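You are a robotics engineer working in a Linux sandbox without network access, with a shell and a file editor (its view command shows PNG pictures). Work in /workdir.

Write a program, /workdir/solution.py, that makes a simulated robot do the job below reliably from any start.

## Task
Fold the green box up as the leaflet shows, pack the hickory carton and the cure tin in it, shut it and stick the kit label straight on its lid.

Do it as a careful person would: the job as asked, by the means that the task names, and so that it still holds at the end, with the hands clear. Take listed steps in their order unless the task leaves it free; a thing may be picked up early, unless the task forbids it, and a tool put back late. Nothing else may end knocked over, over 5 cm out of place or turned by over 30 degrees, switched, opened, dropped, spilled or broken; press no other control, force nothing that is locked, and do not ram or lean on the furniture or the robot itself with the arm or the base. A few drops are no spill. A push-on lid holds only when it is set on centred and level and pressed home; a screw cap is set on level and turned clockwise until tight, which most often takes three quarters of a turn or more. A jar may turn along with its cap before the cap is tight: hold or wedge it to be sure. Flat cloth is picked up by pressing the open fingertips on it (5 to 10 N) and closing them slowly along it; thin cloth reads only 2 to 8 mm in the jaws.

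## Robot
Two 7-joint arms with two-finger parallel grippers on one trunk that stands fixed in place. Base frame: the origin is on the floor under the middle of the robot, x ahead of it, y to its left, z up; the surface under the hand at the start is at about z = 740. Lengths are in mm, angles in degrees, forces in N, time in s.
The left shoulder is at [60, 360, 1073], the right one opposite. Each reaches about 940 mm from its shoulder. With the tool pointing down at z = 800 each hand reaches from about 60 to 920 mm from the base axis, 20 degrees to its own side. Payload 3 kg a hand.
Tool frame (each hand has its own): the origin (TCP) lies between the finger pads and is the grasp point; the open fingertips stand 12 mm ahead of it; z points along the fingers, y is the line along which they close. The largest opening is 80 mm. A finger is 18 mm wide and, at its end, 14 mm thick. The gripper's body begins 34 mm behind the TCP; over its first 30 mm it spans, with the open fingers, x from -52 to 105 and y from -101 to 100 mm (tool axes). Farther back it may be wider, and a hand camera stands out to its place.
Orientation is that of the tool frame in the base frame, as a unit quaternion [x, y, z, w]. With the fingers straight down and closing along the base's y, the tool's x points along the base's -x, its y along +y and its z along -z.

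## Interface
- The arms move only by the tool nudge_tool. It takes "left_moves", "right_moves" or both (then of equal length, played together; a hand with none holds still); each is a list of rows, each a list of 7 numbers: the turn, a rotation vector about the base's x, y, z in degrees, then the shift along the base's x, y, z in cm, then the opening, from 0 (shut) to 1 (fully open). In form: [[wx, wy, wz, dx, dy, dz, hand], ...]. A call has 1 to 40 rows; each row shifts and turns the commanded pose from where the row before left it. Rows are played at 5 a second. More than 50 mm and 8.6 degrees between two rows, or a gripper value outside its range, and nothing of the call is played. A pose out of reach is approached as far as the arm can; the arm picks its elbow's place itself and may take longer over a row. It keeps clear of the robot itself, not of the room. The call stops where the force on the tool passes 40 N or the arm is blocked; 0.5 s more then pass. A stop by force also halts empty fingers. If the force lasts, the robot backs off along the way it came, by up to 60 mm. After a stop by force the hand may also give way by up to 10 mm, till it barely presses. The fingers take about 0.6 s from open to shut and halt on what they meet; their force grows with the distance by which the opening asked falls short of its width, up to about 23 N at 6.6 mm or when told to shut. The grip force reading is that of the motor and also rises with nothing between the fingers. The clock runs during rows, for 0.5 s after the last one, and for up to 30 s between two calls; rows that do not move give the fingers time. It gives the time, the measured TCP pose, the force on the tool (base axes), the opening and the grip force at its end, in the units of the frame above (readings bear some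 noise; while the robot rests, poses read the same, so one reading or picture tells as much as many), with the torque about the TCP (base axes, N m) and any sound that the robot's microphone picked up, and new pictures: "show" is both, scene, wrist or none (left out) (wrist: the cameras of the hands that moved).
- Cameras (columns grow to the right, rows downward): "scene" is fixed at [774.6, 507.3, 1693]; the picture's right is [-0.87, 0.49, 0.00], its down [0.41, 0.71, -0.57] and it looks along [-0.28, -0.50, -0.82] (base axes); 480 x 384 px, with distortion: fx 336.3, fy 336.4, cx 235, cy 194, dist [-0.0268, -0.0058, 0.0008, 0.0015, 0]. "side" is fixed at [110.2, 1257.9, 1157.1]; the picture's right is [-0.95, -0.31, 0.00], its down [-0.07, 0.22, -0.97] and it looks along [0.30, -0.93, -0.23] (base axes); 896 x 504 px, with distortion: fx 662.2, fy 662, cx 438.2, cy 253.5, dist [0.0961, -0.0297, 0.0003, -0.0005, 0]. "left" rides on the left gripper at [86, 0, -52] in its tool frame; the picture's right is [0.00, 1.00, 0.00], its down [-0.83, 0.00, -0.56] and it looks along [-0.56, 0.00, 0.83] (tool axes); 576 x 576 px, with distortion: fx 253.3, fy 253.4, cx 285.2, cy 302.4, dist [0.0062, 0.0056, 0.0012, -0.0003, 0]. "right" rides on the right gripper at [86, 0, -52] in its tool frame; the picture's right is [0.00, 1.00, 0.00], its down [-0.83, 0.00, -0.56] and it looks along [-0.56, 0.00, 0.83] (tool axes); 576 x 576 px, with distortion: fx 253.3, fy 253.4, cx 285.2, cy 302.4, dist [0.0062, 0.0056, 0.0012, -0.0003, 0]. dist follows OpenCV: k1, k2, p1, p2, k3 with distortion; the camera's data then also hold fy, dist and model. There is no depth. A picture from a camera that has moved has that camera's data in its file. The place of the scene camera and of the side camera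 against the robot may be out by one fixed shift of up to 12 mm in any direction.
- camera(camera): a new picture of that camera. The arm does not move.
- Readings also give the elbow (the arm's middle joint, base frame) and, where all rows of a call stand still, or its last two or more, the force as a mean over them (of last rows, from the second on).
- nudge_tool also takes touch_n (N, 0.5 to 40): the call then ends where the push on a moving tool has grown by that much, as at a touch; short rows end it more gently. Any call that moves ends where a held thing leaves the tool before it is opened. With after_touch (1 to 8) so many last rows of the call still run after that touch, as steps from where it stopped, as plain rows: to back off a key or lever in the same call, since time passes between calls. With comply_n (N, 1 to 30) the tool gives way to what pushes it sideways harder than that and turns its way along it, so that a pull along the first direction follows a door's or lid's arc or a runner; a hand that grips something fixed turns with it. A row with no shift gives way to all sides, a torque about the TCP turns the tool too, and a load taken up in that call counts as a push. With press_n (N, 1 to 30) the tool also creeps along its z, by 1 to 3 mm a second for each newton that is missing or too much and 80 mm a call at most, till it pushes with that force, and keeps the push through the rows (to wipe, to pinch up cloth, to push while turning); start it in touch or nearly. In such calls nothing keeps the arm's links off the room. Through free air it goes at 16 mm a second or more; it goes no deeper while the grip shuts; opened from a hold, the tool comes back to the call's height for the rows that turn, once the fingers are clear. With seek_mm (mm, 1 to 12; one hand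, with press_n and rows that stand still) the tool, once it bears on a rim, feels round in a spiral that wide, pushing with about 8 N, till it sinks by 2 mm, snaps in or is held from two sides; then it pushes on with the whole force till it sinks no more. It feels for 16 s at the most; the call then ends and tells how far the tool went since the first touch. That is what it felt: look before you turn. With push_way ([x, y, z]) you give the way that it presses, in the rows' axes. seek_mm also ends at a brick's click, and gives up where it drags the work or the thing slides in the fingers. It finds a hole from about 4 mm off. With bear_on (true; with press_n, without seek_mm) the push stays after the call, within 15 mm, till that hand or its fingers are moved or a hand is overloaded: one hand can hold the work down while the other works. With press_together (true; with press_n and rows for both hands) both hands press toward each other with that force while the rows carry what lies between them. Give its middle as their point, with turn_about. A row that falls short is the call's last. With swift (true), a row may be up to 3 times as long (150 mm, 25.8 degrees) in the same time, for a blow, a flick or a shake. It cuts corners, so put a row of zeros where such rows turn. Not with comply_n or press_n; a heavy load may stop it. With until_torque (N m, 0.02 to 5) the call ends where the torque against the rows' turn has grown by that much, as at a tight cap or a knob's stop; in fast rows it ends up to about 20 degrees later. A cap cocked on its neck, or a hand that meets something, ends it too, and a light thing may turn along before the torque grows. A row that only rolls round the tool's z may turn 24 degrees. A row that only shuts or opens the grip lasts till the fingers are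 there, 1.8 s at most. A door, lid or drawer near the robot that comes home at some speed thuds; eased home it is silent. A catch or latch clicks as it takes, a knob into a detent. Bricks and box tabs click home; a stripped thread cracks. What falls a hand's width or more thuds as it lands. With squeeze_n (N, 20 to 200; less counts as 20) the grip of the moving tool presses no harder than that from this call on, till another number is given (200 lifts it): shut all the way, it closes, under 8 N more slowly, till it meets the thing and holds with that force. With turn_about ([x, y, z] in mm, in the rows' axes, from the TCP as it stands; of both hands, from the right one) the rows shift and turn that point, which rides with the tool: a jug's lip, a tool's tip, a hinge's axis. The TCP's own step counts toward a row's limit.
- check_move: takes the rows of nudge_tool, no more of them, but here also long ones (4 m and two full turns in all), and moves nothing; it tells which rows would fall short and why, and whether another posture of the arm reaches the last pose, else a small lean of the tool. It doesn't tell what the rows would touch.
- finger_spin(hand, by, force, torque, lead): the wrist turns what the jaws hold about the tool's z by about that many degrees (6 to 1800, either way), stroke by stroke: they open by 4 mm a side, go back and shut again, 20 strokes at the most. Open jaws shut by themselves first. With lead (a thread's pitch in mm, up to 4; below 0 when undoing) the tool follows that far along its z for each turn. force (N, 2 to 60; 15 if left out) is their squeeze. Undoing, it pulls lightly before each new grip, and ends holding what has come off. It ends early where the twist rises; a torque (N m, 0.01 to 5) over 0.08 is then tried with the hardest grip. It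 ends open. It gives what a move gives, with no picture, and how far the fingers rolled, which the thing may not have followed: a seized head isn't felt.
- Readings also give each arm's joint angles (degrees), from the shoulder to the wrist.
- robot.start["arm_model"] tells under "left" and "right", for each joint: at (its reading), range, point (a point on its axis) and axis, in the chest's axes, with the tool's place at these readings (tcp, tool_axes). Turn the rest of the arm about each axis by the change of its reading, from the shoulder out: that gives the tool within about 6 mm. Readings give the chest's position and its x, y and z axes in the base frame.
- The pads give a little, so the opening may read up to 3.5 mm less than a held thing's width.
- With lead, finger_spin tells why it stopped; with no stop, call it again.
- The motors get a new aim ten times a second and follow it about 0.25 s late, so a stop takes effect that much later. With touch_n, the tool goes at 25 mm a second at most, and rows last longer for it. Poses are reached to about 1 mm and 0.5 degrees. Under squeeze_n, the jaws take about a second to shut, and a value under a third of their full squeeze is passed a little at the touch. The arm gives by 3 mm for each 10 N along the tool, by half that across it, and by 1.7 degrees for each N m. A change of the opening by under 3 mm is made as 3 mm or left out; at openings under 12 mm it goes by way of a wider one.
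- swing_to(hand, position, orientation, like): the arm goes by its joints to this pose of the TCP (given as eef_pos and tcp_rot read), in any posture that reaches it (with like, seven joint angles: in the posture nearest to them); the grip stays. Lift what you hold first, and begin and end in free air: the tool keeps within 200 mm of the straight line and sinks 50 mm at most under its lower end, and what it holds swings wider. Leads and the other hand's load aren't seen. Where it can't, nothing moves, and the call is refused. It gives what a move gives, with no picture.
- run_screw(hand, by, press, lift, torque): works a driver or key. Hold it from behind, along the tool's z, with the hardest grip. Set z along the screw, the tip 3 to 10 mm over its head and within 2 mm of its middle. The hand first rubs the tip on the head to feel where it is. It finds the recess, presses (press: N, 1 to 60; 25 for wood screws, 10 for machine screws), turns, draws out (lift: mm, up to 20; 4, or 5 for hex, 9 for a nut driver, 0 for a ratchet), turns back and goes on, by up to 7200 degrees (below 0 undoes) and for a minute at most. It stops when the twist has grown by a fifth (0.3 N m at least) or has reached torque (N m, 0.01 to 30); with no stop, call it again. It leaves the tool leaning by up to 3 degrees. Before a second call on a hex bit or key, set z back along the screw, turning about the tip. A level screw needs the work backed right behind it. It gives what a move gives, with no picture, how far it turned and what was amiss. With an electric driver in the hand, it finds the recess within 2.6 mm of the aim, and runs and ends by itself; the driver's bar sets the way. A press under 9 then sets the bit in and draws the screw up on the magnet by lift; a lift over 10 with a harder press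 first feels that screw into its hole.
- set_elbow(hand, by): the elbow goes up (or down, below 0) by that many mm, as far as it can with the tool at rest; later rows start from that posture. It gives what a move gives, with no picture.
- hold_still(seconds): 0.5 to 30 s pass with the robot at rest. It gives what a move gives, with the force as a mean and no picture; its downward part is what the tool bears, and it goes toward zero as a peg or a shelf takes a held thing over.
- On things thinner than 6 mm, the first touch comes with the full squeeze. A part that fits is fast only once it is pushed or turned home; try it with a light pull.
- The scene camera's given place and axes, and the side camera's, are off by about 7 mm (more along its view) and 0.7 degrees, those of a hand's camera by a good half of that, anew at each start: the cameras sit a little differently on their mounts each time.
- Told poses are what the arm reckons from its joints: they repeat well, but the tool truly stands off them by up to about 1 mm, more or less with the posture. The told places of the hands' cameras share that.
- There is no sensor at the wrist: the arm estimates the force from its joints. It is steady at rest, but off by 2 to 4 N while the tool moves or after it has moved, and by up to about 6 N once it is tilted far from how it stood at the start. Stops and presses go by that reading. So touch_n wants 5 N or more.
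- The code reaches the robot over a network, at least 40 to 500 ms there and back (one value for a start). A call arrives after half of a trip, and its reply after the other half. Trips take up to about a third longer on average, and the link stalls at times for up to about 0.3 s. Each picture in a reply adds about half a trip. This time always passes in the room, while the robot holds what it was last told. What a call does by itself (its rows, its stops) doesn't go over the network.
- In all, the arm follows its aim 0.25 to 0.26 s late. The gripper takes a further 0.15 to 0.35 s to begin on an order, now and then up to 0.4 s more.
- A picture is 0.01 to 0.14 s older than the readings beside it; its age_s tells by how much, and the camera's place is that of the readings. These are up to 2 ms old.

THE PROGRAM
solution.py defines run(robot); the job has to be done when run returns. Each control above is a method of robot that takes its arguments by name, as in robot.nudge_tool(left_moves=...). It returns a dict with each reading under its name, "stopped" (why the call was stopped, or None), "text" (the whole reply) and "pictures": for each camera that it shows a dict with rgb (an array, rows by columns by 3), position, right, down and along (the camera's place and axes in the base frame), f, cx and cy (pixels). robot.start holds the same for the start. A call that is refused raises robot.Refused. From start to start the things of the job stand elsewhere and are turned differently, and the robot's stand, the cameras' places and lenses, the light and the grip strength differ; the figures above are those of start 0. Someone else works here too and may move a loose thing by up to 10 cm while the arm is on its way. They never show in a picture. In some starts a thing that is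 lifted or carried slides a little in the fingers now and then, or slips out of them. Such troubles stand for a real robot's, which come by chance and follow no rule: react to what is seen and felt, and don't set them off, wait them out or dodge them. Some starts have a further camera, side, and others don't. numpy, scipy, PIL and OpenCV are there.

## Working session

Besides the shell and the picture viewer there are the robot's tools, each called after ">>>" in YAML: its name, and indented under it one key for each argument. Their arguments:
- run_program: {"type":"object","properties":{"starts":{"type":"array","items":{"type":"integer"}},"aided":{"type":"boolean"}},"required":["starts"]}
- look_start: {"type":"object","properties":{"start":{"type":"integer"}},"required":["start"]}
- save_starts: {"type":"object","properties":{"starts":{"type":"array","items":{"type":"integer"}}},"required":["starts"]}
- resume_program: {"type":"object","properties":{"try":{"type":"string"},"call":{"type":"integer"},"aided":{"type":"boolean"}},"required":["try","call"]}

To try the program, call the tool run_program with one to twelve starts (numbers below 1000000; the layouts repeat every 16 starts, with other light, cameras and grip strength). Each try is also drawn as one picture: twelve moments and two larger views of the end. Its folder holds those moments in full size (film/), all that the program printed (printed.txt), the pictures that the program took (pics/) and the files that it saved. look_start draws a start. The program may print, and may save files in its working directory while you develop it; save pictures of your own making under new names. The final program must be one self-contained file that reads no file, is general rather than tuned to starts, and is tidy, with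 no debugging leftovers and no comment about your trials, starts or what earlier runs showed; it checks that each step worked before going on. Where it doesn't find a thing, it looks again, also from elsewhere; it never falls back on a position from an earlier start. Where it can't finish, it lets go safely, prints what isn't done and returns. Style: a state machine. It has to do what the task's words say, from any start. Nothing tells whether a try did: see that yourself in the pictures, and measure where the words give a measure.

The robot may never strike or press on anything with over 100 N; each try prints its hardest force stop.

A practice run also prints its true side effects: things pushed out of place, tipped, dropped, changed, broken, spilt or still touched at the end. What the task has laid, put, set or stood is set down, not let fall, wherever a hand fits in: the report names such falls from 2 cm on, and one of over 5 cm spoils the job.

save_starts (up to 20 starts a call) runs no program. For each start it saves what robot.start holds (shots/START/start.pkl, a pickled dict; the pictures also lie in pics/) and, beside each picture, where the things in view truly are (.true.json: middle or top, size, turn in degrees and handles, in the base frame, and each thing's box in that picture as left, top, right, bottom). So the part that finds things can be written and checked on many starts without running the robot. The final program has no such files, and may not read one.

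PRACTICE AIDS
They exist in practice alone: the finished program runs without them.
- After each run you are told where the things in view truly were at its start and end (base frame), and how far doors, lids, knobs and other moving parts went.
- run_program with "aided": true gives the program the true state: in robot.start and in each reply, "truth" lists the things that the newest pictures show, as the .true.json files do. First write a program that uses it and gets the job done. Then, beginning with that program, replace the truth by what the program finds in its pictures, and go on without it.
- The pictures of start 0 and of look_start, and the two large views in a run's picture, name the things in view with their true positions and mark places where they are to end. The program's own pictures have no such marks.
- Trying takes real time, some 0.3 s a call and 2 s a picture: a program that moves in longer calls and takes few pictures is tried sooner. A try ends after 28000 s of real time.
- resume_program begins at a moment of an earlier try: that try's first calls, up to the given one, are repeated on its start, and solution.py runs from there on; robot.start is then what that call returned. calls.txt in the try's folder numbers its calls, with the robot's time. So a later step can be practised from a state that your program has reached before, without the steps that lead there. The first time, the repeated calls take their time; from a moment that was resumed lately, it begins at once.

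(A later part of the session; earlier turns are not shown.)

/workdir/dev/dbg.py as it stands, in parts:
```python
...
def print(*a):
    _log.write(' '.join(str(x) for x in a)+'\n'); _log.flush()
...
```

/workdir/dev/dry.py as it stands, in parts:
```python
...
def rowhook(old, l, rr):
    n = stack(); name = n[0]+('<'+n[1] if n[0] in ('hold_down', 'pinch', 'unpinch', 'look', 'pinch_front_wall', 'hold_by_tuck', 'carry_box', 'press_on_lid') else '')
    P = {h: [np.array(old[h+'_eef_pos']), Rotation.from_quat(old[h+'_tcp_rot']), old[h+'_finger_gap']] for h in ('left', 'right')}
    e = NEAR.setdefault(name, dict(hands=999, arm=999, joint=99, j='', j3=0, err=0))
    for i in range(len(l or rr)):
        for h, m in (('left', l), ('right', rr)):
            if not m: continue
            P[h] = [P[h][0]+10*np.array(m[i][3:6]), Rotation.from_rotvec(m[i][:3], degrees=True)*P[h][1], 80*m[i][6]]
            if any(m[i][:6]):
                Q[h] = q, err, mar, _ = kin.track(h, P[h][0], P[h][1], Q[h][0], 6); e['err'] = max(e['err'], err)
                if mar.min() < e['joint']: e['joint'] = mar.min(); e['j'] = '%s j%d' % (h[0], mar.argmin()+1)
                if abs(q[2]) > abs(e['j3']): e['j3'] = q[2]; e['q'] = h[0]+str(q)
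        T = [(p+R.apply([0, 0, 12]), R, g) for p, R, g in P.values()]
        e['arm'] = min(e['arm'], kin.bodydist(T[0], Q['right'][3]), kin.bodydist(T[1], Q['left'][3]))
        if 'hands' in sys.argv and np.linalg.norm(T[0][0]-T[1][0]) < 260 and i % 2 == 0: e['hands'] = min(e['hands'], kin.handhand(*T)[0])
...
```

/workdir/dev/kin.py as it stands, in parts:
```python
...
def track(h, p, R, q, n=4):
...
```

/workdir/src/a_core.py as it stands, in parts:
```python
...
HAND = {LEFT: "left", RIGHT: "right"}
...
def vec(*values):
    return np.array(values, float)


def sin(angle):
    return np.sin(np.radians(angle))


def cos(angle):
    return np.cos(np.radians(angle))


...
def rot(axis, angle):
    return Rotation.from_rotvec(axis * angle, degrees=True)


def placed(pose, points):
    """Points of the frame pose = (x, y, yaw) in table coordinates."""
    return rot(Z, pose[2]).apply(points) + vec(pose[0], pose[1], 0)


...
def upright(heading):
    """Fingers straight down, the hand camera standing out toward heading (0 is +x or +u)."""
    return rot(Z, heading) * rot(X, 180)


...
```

```bash
cd /workdir && cat > tmp/k8.py <<'E'
import sys; sys.path.insert(0,'/workdir/dev'); import kin, numpy as np
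exec(open('/workdir/src/a_core.py').read())
np.set_printoptions(precision=0, suppress=True, linewidth=250, formatter={'float': lambda x: '%.0f' % x})
L={2:(327,-272,-113),5:(367,-332,-78),0:(393,-383,-61),9:(452,-319,-111),11:(452,-461,-85)}
def go(h,q,ws):
    E=0;m=(99,0)
    p,R,_,_=kin.fk(h,q);R=Rotation.from_matrix(R)
    for tip,T in ws:
        g=tip-T.apply(Z)*12+Z*740; d=(T*R.inv()).as_rotvec()
        for t in np.linspace(0,1,12)[1:]:
            q,e,mar,pts=kin.track(h,p+(g-p)*t,Rotation.from_rotvec(d*t)*R,q,8); E=max(E,e); m=min(m,(mar.min(),mar.argmin()+1))
        p,R=g,T
    return E,m,q,pts
for k,pose in L.items():
    pose=vec(*pose)
    for flip in (0,180):
      for tilt in (25,12,0):
        for ln in (-40,-25,0,25,40):
            T=rot(Z,pose[2])*rot(X,tilt)*rot(Y,ln)*upright(flip)
            q=kin.ik('right',vec(500,-200,1050),upright(270 if flip==0 else 120))[0]
            E,m,q,pts=go('right',q,[(placed(pose,vec(0,v,z)),T) for v,z in ((-20,200),(-70,120),(-70,70),(-38,77),(-10,140),(0,180))][:3])
            if E<4: print(k,flip,tilt,ln,'err %.0f m %.0f j%d'%(E,*m),q,'wrist',pts[1]-Z*740, 'elbow', pts[0]-Z*740)
E
python3 tmp/k8.py | head -90
```

```text
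2 0 25 -40 err 0 m 10 j4 [15 7 33 161 -41 58 28] wrist [244 -149 285] elbow [149 -289 639]
2 0 12 -40 err 0 m 11 j4 [18 4 26 161 -31 55 9] wrist [262 -164 292] elbow [143 -295 642]
2 0 12 -25 err 1 m 0 j4 [10 -7 31 172 -31 36 5] wrist [229 -216 302] elbow [86 -313 655]
2 0 0 -40 err 0 m 13 j4 [21 5 19 160 -22 55 -7] wrist [282 -173 294] elbow [148 -298 641]
2 0 0 -25 err 1 m 3 j4 [17 -5 20 170 -18 38 -15] wrist [248 -222 304] elbow [99 -319 655]
5 0 0 40 err 0 m 2 j4 [31 -1 -47 169 50 46 -164] wrist [291 -426 292] elbow [134 -386 650]
5 180 0 40 err 0 m 2 j4 [14 -1 -30 168 51 46 15] wrist [291 -425 292] elbow [135 -384 650]
0 0 25 25 err 1 m 1 j4 [55 -22 -91 171 27 24 -183] wrist [255 -474 286] elbow [60 -505 625]
0 0 25 40 err 2 m 0 j7 [32 17 -61 156 59 66 -209] wrist [326 -514 285] elbow [210 -351 623]
0 0 12 25 err 1 m 5 j4 [37 -3 -59 167 41 35 -181] wrist [296 -451 301] elbow [125 -399 651]
0 0 12 40 err 0 m 15 j4 [21 11 -47 156 45 58 -189] wrist [339 -498 292] elbow [189 -374 633]
0 0 0 25 err 0 m 9 j4 [20 -0 -38 164 27 39 -162] wrist [316 -445 304] elbow [138 -386 649]
0 0 0 40 err 0 m 18 j4 [15 10 -38 154 35 58 -173] wrist [358 -487 294] elbow [190 -378 632]
0 180 25 25 err 1 m 2 j4 [36 -2 -61 167 60 38 -25] wrist [286 -466 297] elbow [127 -401 650]
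0 180 25 40 err 0 m 13 j4 [13 11 -43 157 53 60 -26] wrist [320 -515 284] elbow [188 -389 632]
0 180 12 25 err 1 m 5 j4 [17 -2 -38 166 43 36 -2] wrist [298 -450 301] elbow [128 -392 651]
0 180 12 40 err 0 m 15 j4 [7 9 -33 156 42 56 -7] wrist [336 -499 291] elbow [180 -391 635]
0 180 0 25 err 1 m 9 j4 [7 -0 -26 164 27 39 18] wrist [316 -445 304] elbow [138 -386 649]
0 180 0 40 err 0 m 18 j4 [3 9 -27 154 32 57 9] wrist [355 -489 294] elbow [185 -390 633]
9 0 25 -40 err 0 m 20 j4 [12 12 17 152 -57 57 19] wrist [351 -198 283] elbow [194 -307 626]
9 0 25 -25 err 1 m 11 j4 [2 5 19 160 -69 39 22] wrist [330 -252 295] elbow [162 -329 642]
9 0 12 -40 err 0 m 22 j4 [15 12 11 150 -46 55 0] wrist [370 -209 290] elbow [194 -308 626]
9 0 12 -25 err 1 m 13 j4 [8 4 11 158 -50 37 -2] wrist [343 -264 300] elbow [162 -330 642]
9 0 12 0 err 1 m 0 j4 [-27 3 26 164 -78 6 7] wrist [323 -363 287] elbow [159 -370 644]
9 0 12 40 err 1 m 2 j6 [87 -68 -100 171 54 -31 -155] wrist [282 -339 277] elbow [127 -663 436]
9 0 0 -40 err 1 m 26 j4 [17 13 7 147 -35 57 -16] wrist [391 -214 292] elbow [201 -307 623]
9 0 0 -25 err 0 m 18 j4 [13 6 5 155 -32 40 -23] wrist [362 -264 303] elbow [169 -328 639]
9 0 0 0 err 0 m 6 j4 [14 1 -3 168 0 12 -58] wrist [300 -311 289] elbow [144 -343 648]
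9 0 0 25 err 1 m 4 j4 [47 2 -34 163 88 22 -142] wrist [325 -302 298] elbow [148 -335 647]
9 0 0 40 err 1 m 6 j4 [43 4 -41 164 96 39 -158] wrist [328 -355 290] elbow [158 -344 644]
9 180 25 40 err 1 m 5 j4 [51 2 -47 168 133 39 -24] wrist [302 -346 284] elbow [150 -345 646]
9 180 12 25 err 1 m 2 j4 [57 3 -41 162 121 17 6] wrist [328 -285 298] elbow [148 -324 645]
9 180 12 40 err 0 m 5 j4 [35 2 -32 166 114 36 -0] wrist [317 -346 289] elbow [152 -348 646]
9 180 0 25 err 1 m 5 j4 [28 2 -16 163 88 21 38] wrist [325 -302 298] elbow [148 -338 647]
9 180 0 40 err 1 m 6 j4 [23 3 -22 164 96 38 21] wrist [329 -355 290] elbow [158 -352 644]
11 0 25 -40 err 0 m 4 j4 [-18 3 10 166 -119 40 22] wrist [312 -395 283] elbow [158 -377 644]
11 0 25 -25 err 1 m 6 j4 [-25 2 6 162 -140 22 30] wrist [323 -449 298] elbow [149 -392 645]
11 0 25 25 err 0 m 5 j4 [63 -30 -100 166 33 10 -172] wrist [273 -490 278] elbow [56 -548 600]
11 0 25 40 err 1 m 15 j4 [75 -23 -116 157 41 36 -182] wrist [297 -548 275] elbow [91 -532 609]
11 0 12 -40 err 1 m 6 j4 [-11 3 3 163 -102 37 -2] wrist [327 -398 289] elbow [160 -375 644]
11 0 12 -25 err 1 m 6 j4 [-20 2 -1 162 -108 18 -7] wrist [322 -459 298] elbow [150 -394 645]
11 0 12 0 err 1 m 0 j4 [94 -7 -113 172 12 -6 -127] wrist [264 -425 270] elbow [141 -425 643]
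11 0 12 25 err 1 m 11 j4 [30 7 -54 158 63 38 -179] wrist [333 -484 300] elbow [170 -374 640]
11 0 12 40 err 0 m 20 j4 [17 16 -49 150 61 61 -184] wrist [348 -544 290] elbow [213 -379 621]
11 0 0 -40 err 1 m 9 j4 [-4 5 -2 161 -84 39 -23] wrist [342 -392 290] elbow [167 -371 641]
11 0 0 -25 err 1 m 8 j4 [-9 2 -8 162 -77 23 -38] wrist [325 -442 298] elbow [151 -386 645]
11 0 0 0 err 0 m 7 j4 [8 1 -26 166 3 12 -115] wrist [300 -437 289] elbow [147 -384 647]
11 0 0 25 err 0 m 17 j4 [13 7 -37 155 43 40 -157] wrist [350 -489 303] elbow [174 -384 638]
11 0 0 40 err 0 m 25 j4 [9 16 -39 147 49 60 -167] wrist [369 -544 293] elbow [215 -389 619]
11 180 25 25 err 1 m 8 j4 [33 8 -60 160 82 41 -22] wrist [316 -492 295] elbow [170 -373 640]
11 180 25 40 err 0 m 17 j4 [10 15 -46 153 70 61 -21] wrist [324 -550 283] elbow [206 -393 623]
11 180 12 0 err 1 m 0 j4 [94 -7 -111 172 19 -6 47] wrist [268 -417 271] elbow [141 -423 643]
11 180 12 25 err 0 m 12 j4 [11 5 -35 159 60 36 3] wrist [330 -485 300] elbow [163 -389 642]
11 180 12 40 err 0 m 20 j4 [3 13 -35 151 57 57 -2] wrist [344 -544 290] elbow [199 -401 626]
11 180 0 0 err 0 m 7 j4 [-3 1 -15 166 2 12 66] wrist [299 -438 289] elbow [146 -386 647]
11 180 0 25 err 0 m 17 j4 [1 6 -26 155 41 39 24] wrist [348 -490 302] elbow [170 -393 639]
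11 180 0 40 err 0 m 25 j4 [-2 14 -29 148 46 58 15] wrist [366 -544 292] elbow [205 -405 622]
```

```bash
cd /workdir && cat > tmp/k9.py <<'E'
exec(open('/workdir/tmp/k8.py').read().split('for k,pose in L')[0])
L={0:(393,-383,-61),1:(603,-306,-118),2:(327,-272,-113),3:(498,-247,-116),4:(553,-361,-128),5:(367,-332,-78),6:(519,-405,-93),7:(486,-283,-123),9:(452,-319,-111),11:(452,-461,-85),14:(566,-254,-58),15:(573,-451,-89),20:(340,-400,-90),21:(340,-340,-120)}
def ov(pose,v,z,gap=56,flip=0,tilt=25):
    T=rot(Z,pose[2])*rot(X,tilt)*upright(flip); return placed(pose,vec(0,v,z)+rot(X,tilt).apply((0,gap/2,0))),T
for k,pose in L.items():
    pose=vec(*pose); az=np.degrees(np.arctan2(pose[1]+360,pose[0]-60))
    for flip,like in ((0,[az-8,10,8,140,0,30,-90]),(0,[az,0,0,160,-140,0,50]),(180,[az,0,0,160,140,0,-50]),(180,[az,0,0,160,-140,0,-130])):
        tip,T=ov(pose,-66,150,flip=flip); q=np.array(like,float)
        for i in range(12):
            q,e,mar,pts=kin.track('right',tip-T.apply(Z)*12+Z*740,T,q+(like-q)*0.3*(i<9),25)
        E,m,q2,pts=go('right',q,[ov(pose,-66,58,flip=flip),ov(pose,-53,58,flip=flip),ov(pose,-26,87,flip=flip),ov(pose,-26,87,0,flip),ov(pose,-10,140,0,flip),ov(pose,0,180,0,flip)])
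        if max(e,E)<4: print(k,flip,like[4],'err %.0f %.0f m %.0f j%d'%(e,E,*m),q,q2,'wrist',pts[1]-Z*740, 'elbow', pts[0]-Z*740)
        else: print(k,flip,like[4],'NO %.0f %.0f'%(e,E))
E
python3 tmp/k9.py
```

```text
0 0 0 NO 78 79
0 0 -140 NO 0 30
0 180 140 NO 70 3
0 180 -140 err 0 3 m 0 j7 [17 -10 -52 159 -137 -21 -195] [31 -10 -55 152 -147 -22 -173] wrist [363 -500 382] elbow [88 -422 652]
1 0 0 err 1 0 m 31 j4 [9 5 -3 144 -53 17 -6] [5 7 0 139 -46 19 -16] wrist [463 -327 368] elbow [177 -351 638]
1 0 -140 err 0 0 m 31 j4 [5 5 2 144 -54 17 -6] [1 7 4 139 -47 19 -15] wrist [463 -328 369] elbow [178 -353 637]
1 180 140 NO 0 7
1 180 -140 err 1 0 m 14 j7 [5 5 2 144 -54 17 -186] [1 7 4 139 -47 19 -195] wrist [463 -328 369] elbow [178 -353 637]
2 0 0 NO 343 509
2 0 -140 NO 343 509
2 180 140 err 1 1 m 9 j6 [-4 -17 58 162 153 -23 11] [-5 -16 48 158 152 -24 1] wrist [275 -154 378] elbow [33 -297 652]
2 180 -140 NO 343 676
3 0 0 err 1 1 m 16 j4 [-9 -9 27 159 -52 17 2] [-12 -7 27 155 -46 18 -7] wrist [368 -281 374] elbow [99 -331 656]
3 0 -140 err 0 0 m 16 j4 [15 -8 2 158 -58 20 6] [13 -7 1 154 -52 20 -3] wrist [372 -284 376] elbow [105 -348 656]
3 180 140 err 1 1 m 1 j6 [43 12 -6 135 134 -30 13] [31 13 0 128 138 -32 2] wrist [451 -126 377] elbow [188 -284 623]
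3 180 -140 err 0 0 m 16 j4 [15 -8 2 158 -58 20 -174] [13 -7 1 154 -52 20 -183] wrist [373 -283 376] elbow [105 -348 656]
4 0 0 err 1 0 m 23 j4 [-10 -2 11 152 -56 18 2] [-13 -1 12 147 -50 19 -8] wrist [418 -366 373] elbow [139 -361 650]
4 0 -140 err 0 0 m 23 j4 [-1 -2 3 152 -57 19 2] [-4 -1 3 147 -50 19 -7] wrist [418 -366 374] elbow [139 -361 650]
4 180 140 err 0 0 m 1 j6 [27 16 -9 126 140 -29 1] [16 18 -2 119 143 -32 -9] wrist [543 -243 384] elbow [229 -316 609]
4 180 -140 err 0 0 m 22 j7 [-1 -2 3 152 -57 19 -178] [-4 -1 3 147 -50 19 -187] wrist [418 -366 374] elbow [139 -361 650]
5 0 0 NO 358 551
5 0 -140 err 0 4 m 0 j5 [2 -21 -13 167 -155 -12 43] [-9 -17 -1 160 -146 -16 36] wrist [337 -411 400] elbow [47 -360 659]
5 180 140 NO 0 7
5 180 -140 err 0 4 m 0 j5 [2 -21 -13 167 -155 -12 -137] [-9 -17 -1 160 -146 -16 -144] wrist [337 -411 400] elbow [46 -360 659]
6 0 0 NO 0 5
6 0 -140 err 0 1 m 6 j5 [5 3 -17 138 -161 -14 64] [17 8 -29 130 -158 -19 63] wrist [495 -444 411] elbow [183 -364 636]
6 180 140 err 0 1 m 11 j6 [-14 -6 21 162 60 -2 40] [-63 14 68 133 136 -22 -47] wrist [488 -343 405] elbow [176 -419 632]
6 180 -140 err 0 1 m 6 j5 [5 3 -17 138 -161 -14 -116] [17 8 -29 130 -158 -19 -117] wrist [495 -444 411] elbow [183 -364 636]
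7 0 0 err 0 1 m 12 j4 [-20 -13 36 162 -43 16 -0] [-25 -12 37 159 -38 17 -10] wrist [350 -298 372] elbow [79 -314 656]
7 0 -140 err 1 0 m 14 j4 [13 -10 2 161 -57 21 9] [10 -9 0 157 -52 21 0] wrist [361 -307 378] elbow [89 -355 658]
7 180 140 err 1 1 m 0 j6 [38 10 -3 138 132 -31 19] [27 11 1 132 136 -33 8] wrist [447 -154 373] elbow [184 -295 628]
7 180 -140 err 1 0 m 14 j4 [12 -10 2 161 -57 21 -171] [10 -9 0 157 -52 21 -180] wrist [361 -306 378] elbow [89 -355 658]
9 0 0 NO 21 1
9 0 -140 err 0 1 m 5 j4 [7 -18 -5 170 -67 12 -3] [7 -16 -7 166 -58 13 -13] wrist [318 -359 370] elbow [53 -372 659]
9 180 140 err 0 1 m 3 j6 [14 -1 18 154 121 -23 18] [10 1 15 145 132 -24 -2] wrist [399 -204 379] elbow [139 -325 648]
9 180 -140 err 0 1 m 5 j4 [7 -18 -5 170 -67 12 -183] [7 -16 -7 166 -58 13 -193] wrist [318 -359 370] elbow [53 -371 659]
11 0 0 err 2 1 m 0 j4 [13 -19 -26 174 35 -1 -144] [11 -16 -23 168 28 3 -136] wrist [299 -411 352] elbow [53 -394 658]
11 0 -140 err 1 1 m 1 j6 [-16 -3 -22 153 -123 -19 -6] [-11 1 -20 143 -136 -21 16] wrist [389 -552 388] elbow [135 -402 648]
11 180 140 err 0 1 m 6 j4 [-13 -16 7 169 71 7 9] [-17 -14 11 165 59 9 22] wrist [323 -390 364] elbow [67 -346 659]
11 180 -140 NO 1 239
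14 0 0 NO 0 6
14 0 -140 err 0 0 m 6 j6 [-5 14 3 127 -144 -22 25] [10 17 -9 118 -146 -27 31] wrist [563 -345 398] elbow [232 -342 610]
14 180 140 err 0 1 m 24 j4 [14 1 2 151 58 8 17] [18 3 -3 146 45 10 31] wrist [413 -261 359] elbow [153 -333 645]
14 180 -140 err 0 1 m 6 j6 [-5 14 3 127 -144 -22 -155] [10 17 -9 118 -146 -27 -149] wrist [562 -345 398] elbow [232 -342 610]
15 0 0 err 0 4 m 0 j7 [-19 1 16 152 51 2 -145] [3 3 -9 147 36 6 -131] wrist [419 -396 350] elbow [160 -367 644]
15 0 -140 err 0 1 m 8 j6 [-13 13 -7 127 -148 -20 41] [-1 17 -19 118 -148 -25 44] wrist [537 -514 404] elbow [228 -389 611]
15 180 140 err 0 1 m 23 j4 [-4 1 1 152 52 2 33] [1 3 -7 147 35 6 49] wrist [419 -396 350] elbow [160 -368 644]
15 180 -140 err 0 1 m 8 j6 [-13 13 -7 127 -148 -20 -139] [-1 17 -19 118 -148 -25 -135] wrist [537 -514 404] elbow [228 -389 611]
20 0 0 NO 323 462
20 0 -140 NO 0 4
20 180 140 err 0 2 m 0 j4 [17 -30 -13 173 145 -14 -54] [27 -27 -21 166 138 -18 -47] wrist [306 -340 405] elbow [9 -420 650]
20 180 -140 NO 0 4
21 0 0 NO 336 589
21 0 -140 NO 336 589
21 180 140 err 0 1 m 0 j5 [-16 -21 52 164 161 -20 -7] [-17 -18 43 159 157 -21 -14] wrist [319 -229 387] elbow [36 -294 652]
21 180 -140 NO 336 509
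```

```bash
cd /workdir && cat > tmp/k9.py <<'E'
exec(open('/workdir/tmp/k8.py').read().split('for k,pose in L')[0])
L={0:(393,-383,-61),1:(603,-306,-118),2:(327,-272,-113),3:(498,-247,-116),4:(553,-361,-128),5:(367,-332,-78),6:(519,-405,-93),7:(486,-283,-123),9:(452,-319,-111),11:(452,-461,-85),14:(566,-254,-58),15:(573,-451,-89),20:(340,-400,-90),21:(340,-340,-120),22:(700,-450,-55),23:(700,-450,-125)}
def ov(pose,v,z,gap,tilt,ln):
    T=rot(Z,pose[2])*rot(X,tilt)*rot(Y,ln)*upright(0); return placed(pose,vec(0,v,z)+rot(X,tilt).apply((0,gap/2,0))),T
for k,pose in L.items():
    pose=vec(*pose); az=np.degrees(np.arctan2(pose[1]+360,pose[0]-60)); out=[]
    for tilt,ln in ((25,0),(10,0),(10,-20),(10,20),(10,-35),(10,35),(10,-45),(10,45)):
        o=lambda v,z,g=80: ov(pose,v,z,g,tilt,ln)
        r=max(400,np.hypot(pose[0]-60,pose[1]+360)); st=vec(60+r*cos(az),-360+r*sin(az),230)
        q=np.array([az-8,10,8,140,0,30,-90.]); q=kin.track('right',st+Z*752,upright(pose[2]),q,50)[0]
        E,m,q2,pts=go('right',q,[(st,o(0,0)[1]),o(-63,130),o(-63,64),o(-53,64),o(-26,87),o(-26,87,0),o(-10,140,0),o(0,180,0)])
        out.append('%2.0f j%d'%m if E<3 else '  -  ')
    print('%2d'%k,' | '.join(out))
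E
python3 tmp/k9.py
```

```text
 0   -   |   -   |   -   |  9 j4 |   -   | 17 j4 |   -   | 23 j4
 1 33 j4 | 36 j4 | 47 j4 | 32 j4 | 50 j4 | 35 j4 | 50 j4 | 35 j4
 2   -   |   -   |  1 j4 |   -   | 11 j4 |   -   | 18 j4 |   -  
 3 17 j4 | 20 j4 | 31 j4 | 15 j4 | 32 j4 | 17 j4 | 32 j4 | 18 j4
 4 24 j4 | 27 j4 | 38 j4 | 23 j4 | 39 j4 | 25 j4 | 40 j4 | 25 j4
 5   -   |   -   |   -   |   -   |   -   |  3 j4 |  0 j4 |  8 j4
 6   -   | 18 j4 | 22 j4 | 23 j4 | 26 j4 | 28 j4 | 29 j4 | 32 j4
 7 14 j4 | 17 j4 | 28 j4 | 11 j4 | 28 j4 | 12 j4 | 29 j4 | 13 j4
 9  1 j4 |  7 j4 | 17 j4 |  6 j4 | 22 j4 |  9 j4 | 22 j4 | 10 j4
11  4 j4 |  9 j4 |  8 j4 | 17 j4 | 10 j4 | 23 j4 | 12 j4 | 23 j4
14  9 j7 | 29 j4 | 29 j4 | 37 j4 | 32 j4 | 43 j4 | 33 j4 | 43 j4
15  0 j7 | 29 j4 | 31 j4 | 36 j4 | 34 j4 | 42 j4 | 36 j4 | 44 j4
20   -   |   -   |   -   |   -   |   -   |   -   |   -   |  4 j4
21   -   |   -   |   -   |   -   |  8 j4 |   -   | 15 j4 |   -  
22 43 j7 | 58 j4 | 40 j6 | 58 j2 | 44 j6 | 49 j2 | 52 j4 | 39 j4
23 40 j6 | 56 j6 | 61 j2 | 44 j6 | 55 j2 | 50 j6 | 49 j2 | 53 j4
```

```bash
cd /workdir && cat > tmp/k10.py <<'E'
exec(open('/workdir/tmp/k9.py').read().split('for k,pose in L')[0])
def ov(pose,v,z,gap,tilt,ln,flip):
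    T=rot(Z,pose[2])*rot(X,tilt)*rot(Y,ln)*upright(flip); return placed(pose,vec(0,v,z)+rot(X,tilt).apply((0,gap/2,0))),T
for k in (0,2,5,9,20,21):
    pose=vec(*L[k]); az=-np.degrees(np.arctan2(pose[1]-360,pose[0]-60))
    for flip in (0,180):
      for tilt,ln in ((12,0),(12,-20)):
        o=lambda v,z,g=80: ov(pose,v,z,g,tilt,ln,flip)
        st=vec(450,0,260); q=np.array([-45-8,10,8,140,0,30,-45. if flip==180 else 100]); q=kin.track('left',st+Z*752,upright(-90+flip if flip else -100),q,50)[0]
        E,m,q2,pts=go('left',q,[o(-63,200),o(-63,130),o(-63,64),o(-53,64),o(-26,87)])
        print(k,flip,tilt,ln,'%.0f'%E,'%2.0f j%d'%m,q2,pts[1]-Z*740,pts[0]-Z*740)
print(kin.M['right']['point'])
E
python3 tmp/k10.py; python3 dev/dry.py 5 hands | tail -8
```

```text
  seat_side_wall                 hands   2 arm  68 margin 23 l j4 err 1 
  leave_side_wall                hands  22 arm  85 margin 19 l j4 err 1 
  shut_lid                       hands  27 arm  77 margin 27 l j4 err 1 
  face_label                     hands   1 arm  51 margin 37 l j4 err 0 
  peel_label                     hands  50 arm  72 margin 39 l j4 err 0 
  lay_label                      hands   1 arm  37 margin 0 l j6 err 185 l[-111 -20 107 116 -158 -33 77]
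  press_on_lid<lay_label         hands  27 arm  76 margin 42 r j4 err 1 
  look<finish                    hands 999 arm 249 margin 0 l j6 err 606 l[-164 -0 164 82 -164 -33 119]Traceback (most recent call last):
  File "/workdir/tmp/k10.py", line 1, in <module>
    exec(open('/workdir/tmp/k9.py').read().split('for k,pose in L')[0])
    ~~~~^^^^^^^^^^^^^^^^^^^^^^^^^^^^^^^^^^^^^^^^^^^^^^^^^^^^^^^^^^^^^^^
  File "<string>", line 1
    exec(open('/workdir/tmp/k8.py').read().split('
                                                 ^
SyntaxError: unterminated string literal (detected at line 1)
```

View /workdir/start0/pics/000_side.png

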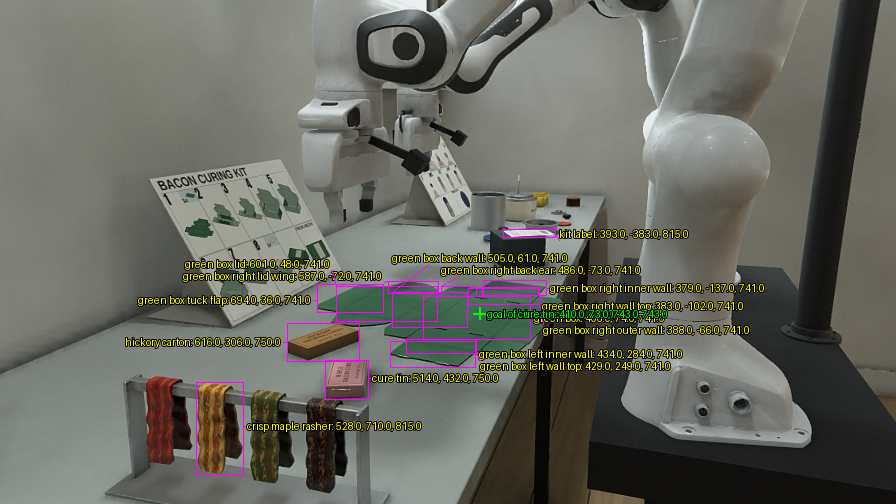

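```bash
cd /workdir && { sed '/^for k,pose in L/,$d' tmp/k8.py; grep '^L=' tmp/k9.py; tail -n +2 tmp/k10.py; } > tmp/k11.py; python3 tmp/k11.py
```

```text
0 0 12 0 232 -21 j4 [83 95 -101 25 89 90 119] [313 -313 309] [179 56 323]
0 0 12 -20 134  0 j7 [109 96 -87 68 90 63 119] [271 -276 262] [36 36 299]
0 180 12 0 22  3 j4 [72 72 -12 36 0 73 7] [327 -305 312] [176 55 351]
0 180 12 -20 0 34 j2 [46 61 32 69 -58 46 34] [344 -246 282] [246 107 423]
2 0 12 0 51  0 j7 [107 50 -45 98 38 40 115] [239 -195 293] [34 75 491]
2 0 12 -20 23  0 j7 [63 36 5 110 19 12 113] [271 -132 268] [169 133 540]
2 180 12 0 0 48 j4 [30 50 44 96 -57 49 -11] [315 -173 306] [271 169 493]
2 180 12 -20 0 47 j4 [26 47 40 107 -51 20 -18] [340 -111 263] [283 194 504]
5 0 12 0 82  0 j2 [109 98 -96 68 90 85 119] [271 -279 299] [37 36 297]
5 0 12 -20 69  0 j7 [118 83 -75 88 90 53 119] [250 -227 264] [-21 44 350]
5 180 12 0 0 37 j2 [43 61 39 69 -52 65 13] [336 -251 313] [250 113 432]
5 180 12 -20 0 45 j2 [37 52 34 89 -61 33 23] [346 -182 277] [265 148 473]
9 0 12 0 36  0 j7 [83 62 -36 67 30 50 118] [366 -241 293] [143 57 420]
9 0 12 -20 21  0 j7 [53 51 7 82 9 26 116] [394 -178 267] [230 116 469]
9 180 12 0 1 34 j2 [36 65 42 65 -54 58 -27] [413 -220 301] [281 133 411]
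9 180 12 -20 0 36 j2 [25 63 44 80 -47 34 -34] [436 -159 262] [315 177 424]
20 0 12 0 84  0 j7 [95 96 -98 40 90 84 119] [260 -325 299] [113 39 311]
20 0 12 -20 55  0 j7 [112 86 -75 71 90 56 119] [245 -276 264] [18 36 336]
20 180 12 0 0 13 j4 [57 75 39 40 -52 72 -5] [301 -312 308] [193 63 355]
20 180 12 -20 0 36 j2 [43 62 37 73 -56 38 6] [325 -243 269] [252 111 422]
21 0 12 0 39  0 j7 [94 55 -33 79 27 44 117] [266 -251 293] [87 59 456]
21 0 12 -20 19  0 j7 [58 46 11 92 7 22 116] [305 -192 267] [199 111 493]
21 180 12 0 0 39 j2 [39 60 44 77 -56 55 -24] [322 -237 302] [262 126 440]
21 180 12 -20 0 40 j2 [30 59 44 89 -48 30 -32] [352 -179 262] [293 162 447]
[[60.0, -360.0, 0.0], [60.0, -360.0, 0.0], [103.5, -338.7, 312.3], [174.8, -299.2, 299.6], [479.4, -129.0, 119.2], [479.4, -129.0, 119.2], [556.1, -85.9, 12.3]]
```

```bash
cd /workdir && { sed '/^for k,pose in L/,$d' tmp/k8.py; cat <<'E'
for side in (1,-1):
  for x,y in ((475,50),(500,50),(525,50),(475,10),(560,50)):
    out=[]
    for tilt,ln in ((45,0),(35,0),(45,20),(35,20)):
        pose=vec(x,y,-90); T=rot(Z,-90)*rot(X,tilt)*rot(Y,ln*side)*upright(90-90*side); U=rot(Z,-90)*upright(90-90*side)
        st=placed(pose,vec(19,0,220)); az=side*np.degrees(np.arctan2(st[1]+360*side,st[0]-60))
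        q=kin.track(HAND[side],st+Z*752,U,np.array([az-8,10,8,140,0,30,-45.]),50)[0]
        E,m,q2,pts=go(HAND[side],q,[(placed(pose,vec(*p)),T) for p in ((19,0,170),(19,0,140),(19,-27,86),(19,-75,88),(19,-110,110),(side*170,-110,160))])
        E2,m2,q3,_=go(HAND[side],q2,[(placed(pose,vec(side*250,-40,250)),U)])
        out.append('e%.0f m%2.0f j%d %s e%.0f'%(E,*m,q2[[2,3,4,5]],E2))
    print(HAND[side],x,y,' | '.join(out))
E
} > tmp/k12.py; python3 tmp/k12.py
```

```text
right 475 50 e1 m10 j4 [-9 164 -104 31] e0 | e1 m11 j4 [-12 163 -90 23] e0 | e1 m10 j5 [-14 163 -154 21] e176 | e1 m 6 j5 [-13 156 -158 7] e173
right 500 50 e1 m13 j4 [-14 161 -107 30] e0 | e1 m14 j4 [-17 160 -92 21] e0 | e1 m 6 j5 [-18 159 -158 19] e2 | e23 m 0 j6 [-90 174 -19 -33] e334
right 525 50 e1 m17 j4 [-19 157 -110 28] e0 | e1 m18 j4 [-22 156 -94 20] e0 | e111 m 0 j6 [-65 173 -5 -33] e101 | e17 m 0 j6 [-81 170 -21 -33] e363
right 475 10 e1 m 6 j4 [-4 168 -111 27] e0 | e1 m 7 j4 [-8 167 -96 19] e0 | e4 m 0 j5 [-7 166 -164 19] e204 | e16 m 0 j5 [-21 160 -164 7] e191
right 560 50 e1 m22 j4 [-28 152 -112 25] e0 | e1 m23 j4 [-29 151 -94 17] e0 | e99 m 0 j6 [-54 168 -7 -33] e1 | e1 m 0 j6 [-57 165 -18 -32] e1
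left 475 50 e1 m 1 j4 [-5 173 -125 22] e18 | e1 m 3 j4 [-10 171 -109 13] e11 | e29 m 0 j5 [-40 171 -164 18] e203 | e34 m 0 j5 [-51 164 -164 6] e190
left 500 50 e1 m 5 j4 [-11 169 -128 22] e0 | e1 m 7 j4 [-15 167 -111 13] e1 | e36 m 0 j5 [-51 166 -164 18] e185 | e124 m 0 j4 [-53 174 -5 -33] e0
left 525 50 e1 m10 j4 [-16 164 -130 22] e1 | e1 m11 j4 [-20 163 -112 13] e1 | e55 m 0 j5 [-55 162 -164 17] e183 | e46 m 0 j4 [-49 174 -24 -33] e1
left 475 10 e1 m 4 j4 [-10 170 -115 27] e0 | e1 m 5 j4 [-13 169 -100 19] e0 | e13 m 0 j5 [-18 168 -164 19] e206 | e17 m 0 j5 [-34 162 -164 7] e192
left 560 50 e1 m16 j4 [-24 158 -133 21] e1 | e1 m17 j4 [-28 157 -113 11] e1 | e144 m 0 j4 [-33 174 -20 -33] e0 | e27 m 0 j6 [-31 171 -33 -33] e206
```

```bash
cd /workdir && { sed '/^for k,pose in L/,$d' tmp/k8.py; cat <<'E'
for side,yaws in ((1,(-90,-105)),(-1,(-70,-55,-40))):
 for yaw in yaws:
  for x,y in ((475,50),(500,50),(525,50)):
    out=[]
    for tilt,ln in ((45,0),(45,15),(45,30)):
        pose=vec(x,y,yaw); T=rot(Z,yaw)*rot(X,tilt)*rot(Y,ln*side)*upright(90-90*side); U=rot(Z,yaw)*upright(90-90*side)
        st=placed(pose,vec(19,0,220)); az=side*np.degrees(np.arctan2(st[1]+360*side,st[0]-60))
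        q=kin.track(HAND[side],st+Z*752,U,np.array([az-8,10,8,140,0,30,-45.]),50)[0]
        E,m,q2,pts=go(HAND[side],q,[(placed(pose,vec(*p)),T) for p in ((19,0,170),(19,0,140),(19,-27,86),(19,-75,88),(19,-90,130))])
        E2,m2,q3,_=go(HAND[side],q2,[(placed(pose,vec(side*120,-90,220)),U),(placed(pose,vec(side*250,-40,250)),U)])
        out.append('e%.0f m%2.0f j%d %s e%.0f m%.0f'%(E,*m,q2[[2,3,4,5]],E2,m2[0]))
    print(HAND[side],yaw,x,y,' | '.join(out))
E
} > tmp/k12.py; python3 tmp/k12.py
```

```text
right -90 475 50 e0 m33 j4 [-2 141 -90 36] e0 m23 | e0 m31 j5 [-6 142 -121 25] e0 m21 | e152 m 0 j6 [-48 158 1 -33] e6 m0
right -90 500 50 e0 m36 j4 [-6 138 -91 34] e0 m26 | e0 m29 j5 [-13 139 -123 22] e0 m23 | e148 m 0 j6 [-40 155 1 -33] e1 m1
right -90 525 50 e0 m38 j4 [-12 136 -92 31] e0 m29 | e1 m26 j5 [-20 135 -126 19] e1 m26 | e140 m 0 j6 [-30 152 2 -33] e0 m7
right -105 475 50 e0 m41 j4 [1 133 -71 47] e0 m16 | e0 m35 j4 [-2 139 -96 35] e0 m16 | e0 m20 j7 [-5 140 -128 30] e0 m16
right -105 500 50 e0 m43 j4 [-3 131 -72 45] e0 m20 | e0 m38 j4 [-7 136 -97 33] e0 m20 | e1 m18 j7 [-11 137 -130 27] e0 m20
right -105 525 50 e0 m45 j4 [-6 129 -72 43] e0 m23 | e0 m41 j4 [-13 133 -97 30] e0 m23 | e1 m15 j7 [-15 134 -133 25] e1 m24
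left -70 475 50 e0 m35 j4 [8 139 -74 48] e0 m8 | e0 m30 j4 [7 144 -98 37] e0 m8 | e0 m21 j7 [6 147 -129 33] e1 m8
left -70 500 50 e0 m37 j4 [4 137 -75 46] e0 m12 | e0 m32 j4 [1 142 -100 35] e0 m12 | e0 m19 j5 [-1 143 -132 30] e1 m12
left -70 525 50 e0 m40 j4 [-1 134 -75 44] e0 m15 | e0 m35 j4 [-5 139 -101 32] e0 m16 | e1 m16 j5 [-7 140 -135 28] e1 m16
left -55 475 50 e0 m42 j4 [7 129 -60 57] e0 m3 | e0 m37 j4 [7 137 -80 46] e0 m3 | e0 m28 j7 [6 142 -106 40] e0 m3
left -55 500 50 e0 m46 j4 [3 127 -61 56] e0 m6 | e0 m40 j4 [2 134 -81 44] e0 m6 | e0 m28 j7 [0 139 -108 38] e0 m6
left -55 525 50 e0 m49 j4 [-0 124 -60 54] e0 m9 | e0 m42 j4 [-3 132 -81 42] e0 m10 | e0 m28 j7 [-6 136 -109 35] e0 m10
left -40 475 50 e0 m46 j4 [5 117 -49 67] e1 m2 | e0 m41 j4 [5 127 -66 56] e1 m2 | e0 m33 j7 [6 134 -87 49] e1 m2
left -40 500 50 e0 m50 j4 [2 114 -49 66] e1 m5 | e0 m44 j4 [2 125 -66 54] e1 m5 | e0 m35 j7 [1 131 -88 46] e1 m5
left -40 525 50 e0 m54 j4 [-1 112 -49 65] e1 m8 | e0 m48 j4 [-2 122 -66 52] e1 m8 | e0 m36 j7 [-4 129 -88 43] e0 m8
```

```bash
cd /workdir && python3 - <<'E'
s=open('dev/dry.py').read()
if 'TRACE' not in s:
    s=s.replace("                if mar.min() < e['joint']","                if os.environ.get('TRACE') and os.environ['TRACE'] in name and i % 3 == 0: print(name, r.n, h[0], P[h][0], q, '%.0f' % err)\n                if mar.min() < e['joint']")
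    open('dev/dry.py','w').write(s)
E
TRACE=fold_front_wall python3 dev/dry.py 2 | head -50
```

```text
fold_front_wall 30 l [441 365 1103] [-2 -30 -7 145 17 68 -98] 1
fold_front_wall 30 r [433 -127 1103] [23 -25 4 143 22 55 -69] 1
fold_front_wall 30 l [446 339 1077] [-4 -31 1 149 18 60 -76] 1
fold_front_wall 30 r [412 -104 1077] [20 -26 12 147 21 50 -45] 1
fold_front_wall 30 l [450 312 1052] [-7 -29 10 151 18 54 -53] 1
fold_front_wall 30 r [391 -82 1052] [17 -25 21 148 20 47 -20] 1
fold_front_wall 30 l [455 285 1026] [-10 -26 19 152 17 50 -29] 1
fold_front_wall 30 r [369 -60 1026] [13 -23 30 148 18 47 5] 1
fold_front_wall 30 l [459 259 1001] [-14 -21 29 150 15 48 -3] 1
fold_front_wall 30 r [348 -37 1001] [9 -19 39 147 16 48 30] 1
fold_front_wall 30 l [477 230 954] [-19 -3 35 138 6 57 12] 0
fold_front_wall 30 r [331 10 949] [6 -6 48 144 7 41 42] 0
fold_front_wall 30 l [501 200 898] [-16 23 35 118 -2 75 21] 0
fold_front_wall 30 r [316 70 884] [10 15 48 137 -20 34 57] 0
fold_front_wall 42 r [314 109 803] [35 28 25 129 -51 28 86] 0
fold_front_wall 42 r [314 83 804] [34 25 23 134 -51 25 95] 0
fold_front_wall 43 r [320 65 805] [36 23 20 137 -54 23 105] 0
fold_front_wall 43 r [339 65 803] [41 23 14 135 -66 24 115] 0
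fold_front_wall 43 r [356 65 794] [48 25 7 132 -76 25 119] 19
fold_front_wall 44 r [366 65 785] [55 27 -0 131 -78 23 119] 26
fold_front_wall 45 r [373 65 776] [61 29 -8 130 -76 19 119] 25
fold_front_wall 46 r [375 65 772] [65 30 -12 129 -75 17 119] 24
fold_front_wall 47 r [377 65 768] [70 31 -17 129 -72 15 119] 22
fold_front_wall 48 r [378 65 765] [75 33 -23 129 -69 12 119] 17
fold_front_wall 49 r [379 65 763] [80 34 -27 130 -65 10 119] 11
fold_front_wall 50 r [380 65 760] [83 36 -30 130 -62 8 119] 5
fold_front_wall 51 r [380 65 757] [85 37 -32 130 -60 6 119] 2
fold_front_wall 52 r [380 65 754] [86 38 -33 130 -59 6 119] 1
fold_front_wall 53 r [374 65 766] [86 35 -33 131 -59 7 119] 0
fold_front_wall 53 r [351 65 798] [82 26 -26 136 -52 12 109] 0
fold_front_wall 53 r [319 65 805] [67 21 -9 139 -32 15 89] 0
fold_front_wall 53 r [293 65 810] [58 19 2 141 -19 18 78] 0
fold_front_wall 53 r [274 65 844] [59 12 4 143 -17 22 78] 0
fold_front_wall 54 l [445 165 778] [-11 38 32 121 -6 64 26] 0
fold_front_wall 54 l [459 180 879] [-16 25 36 121 -0 76 23] 0
layout 2 calls 290 rows 2346 swings 11 time 614
  pick                           hands 999 arm 269 margin 0 l j4 err 3 
  clear_table                    hands 999 arm 278 margin 4 l j4 err 1 
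  fold_front_wall                hands 999 arm 115 margin 0 r j7 err 27 
  unpinch<leave_front_wall       hands 999 arm 163 margin 5 l j4 err 1 
  fold_back_wall                 hands 999 arm 196 margin 3 l j4 err 1 
  look<raise_back                hands 999 arm 298 margin 21 r j4 err 0 r[-28 -9 65 153 38 29 -87]
  fold_back_ear                  hands 999 arm 102 margin 22 l j4 err 1 
  fold_front_ear                 hands 999 arm  87 margin 3 l j4 err 1 
  raise_side_flap                hands 999 arm  78 margin 11 l j4 err 1 
  curl_side_flap                 hands 999 arm  98 margin 16 l j4 err 1 
  roll                           hands 999 arm 134 margin 26 l j4 err 1 l[-51 8 66 127 -7 55 -71]
  seat_side_wall                 hands 999 arm  68 margin 18 l j4 err 1 
  leave_side_wall                hands 999 arm  85 margin 14 l j4 err 1 
  look<roll                      hands 999 arm 359 margin 15 l j4 err 1 l[-70 6 62 113 -2 77 -97]
```

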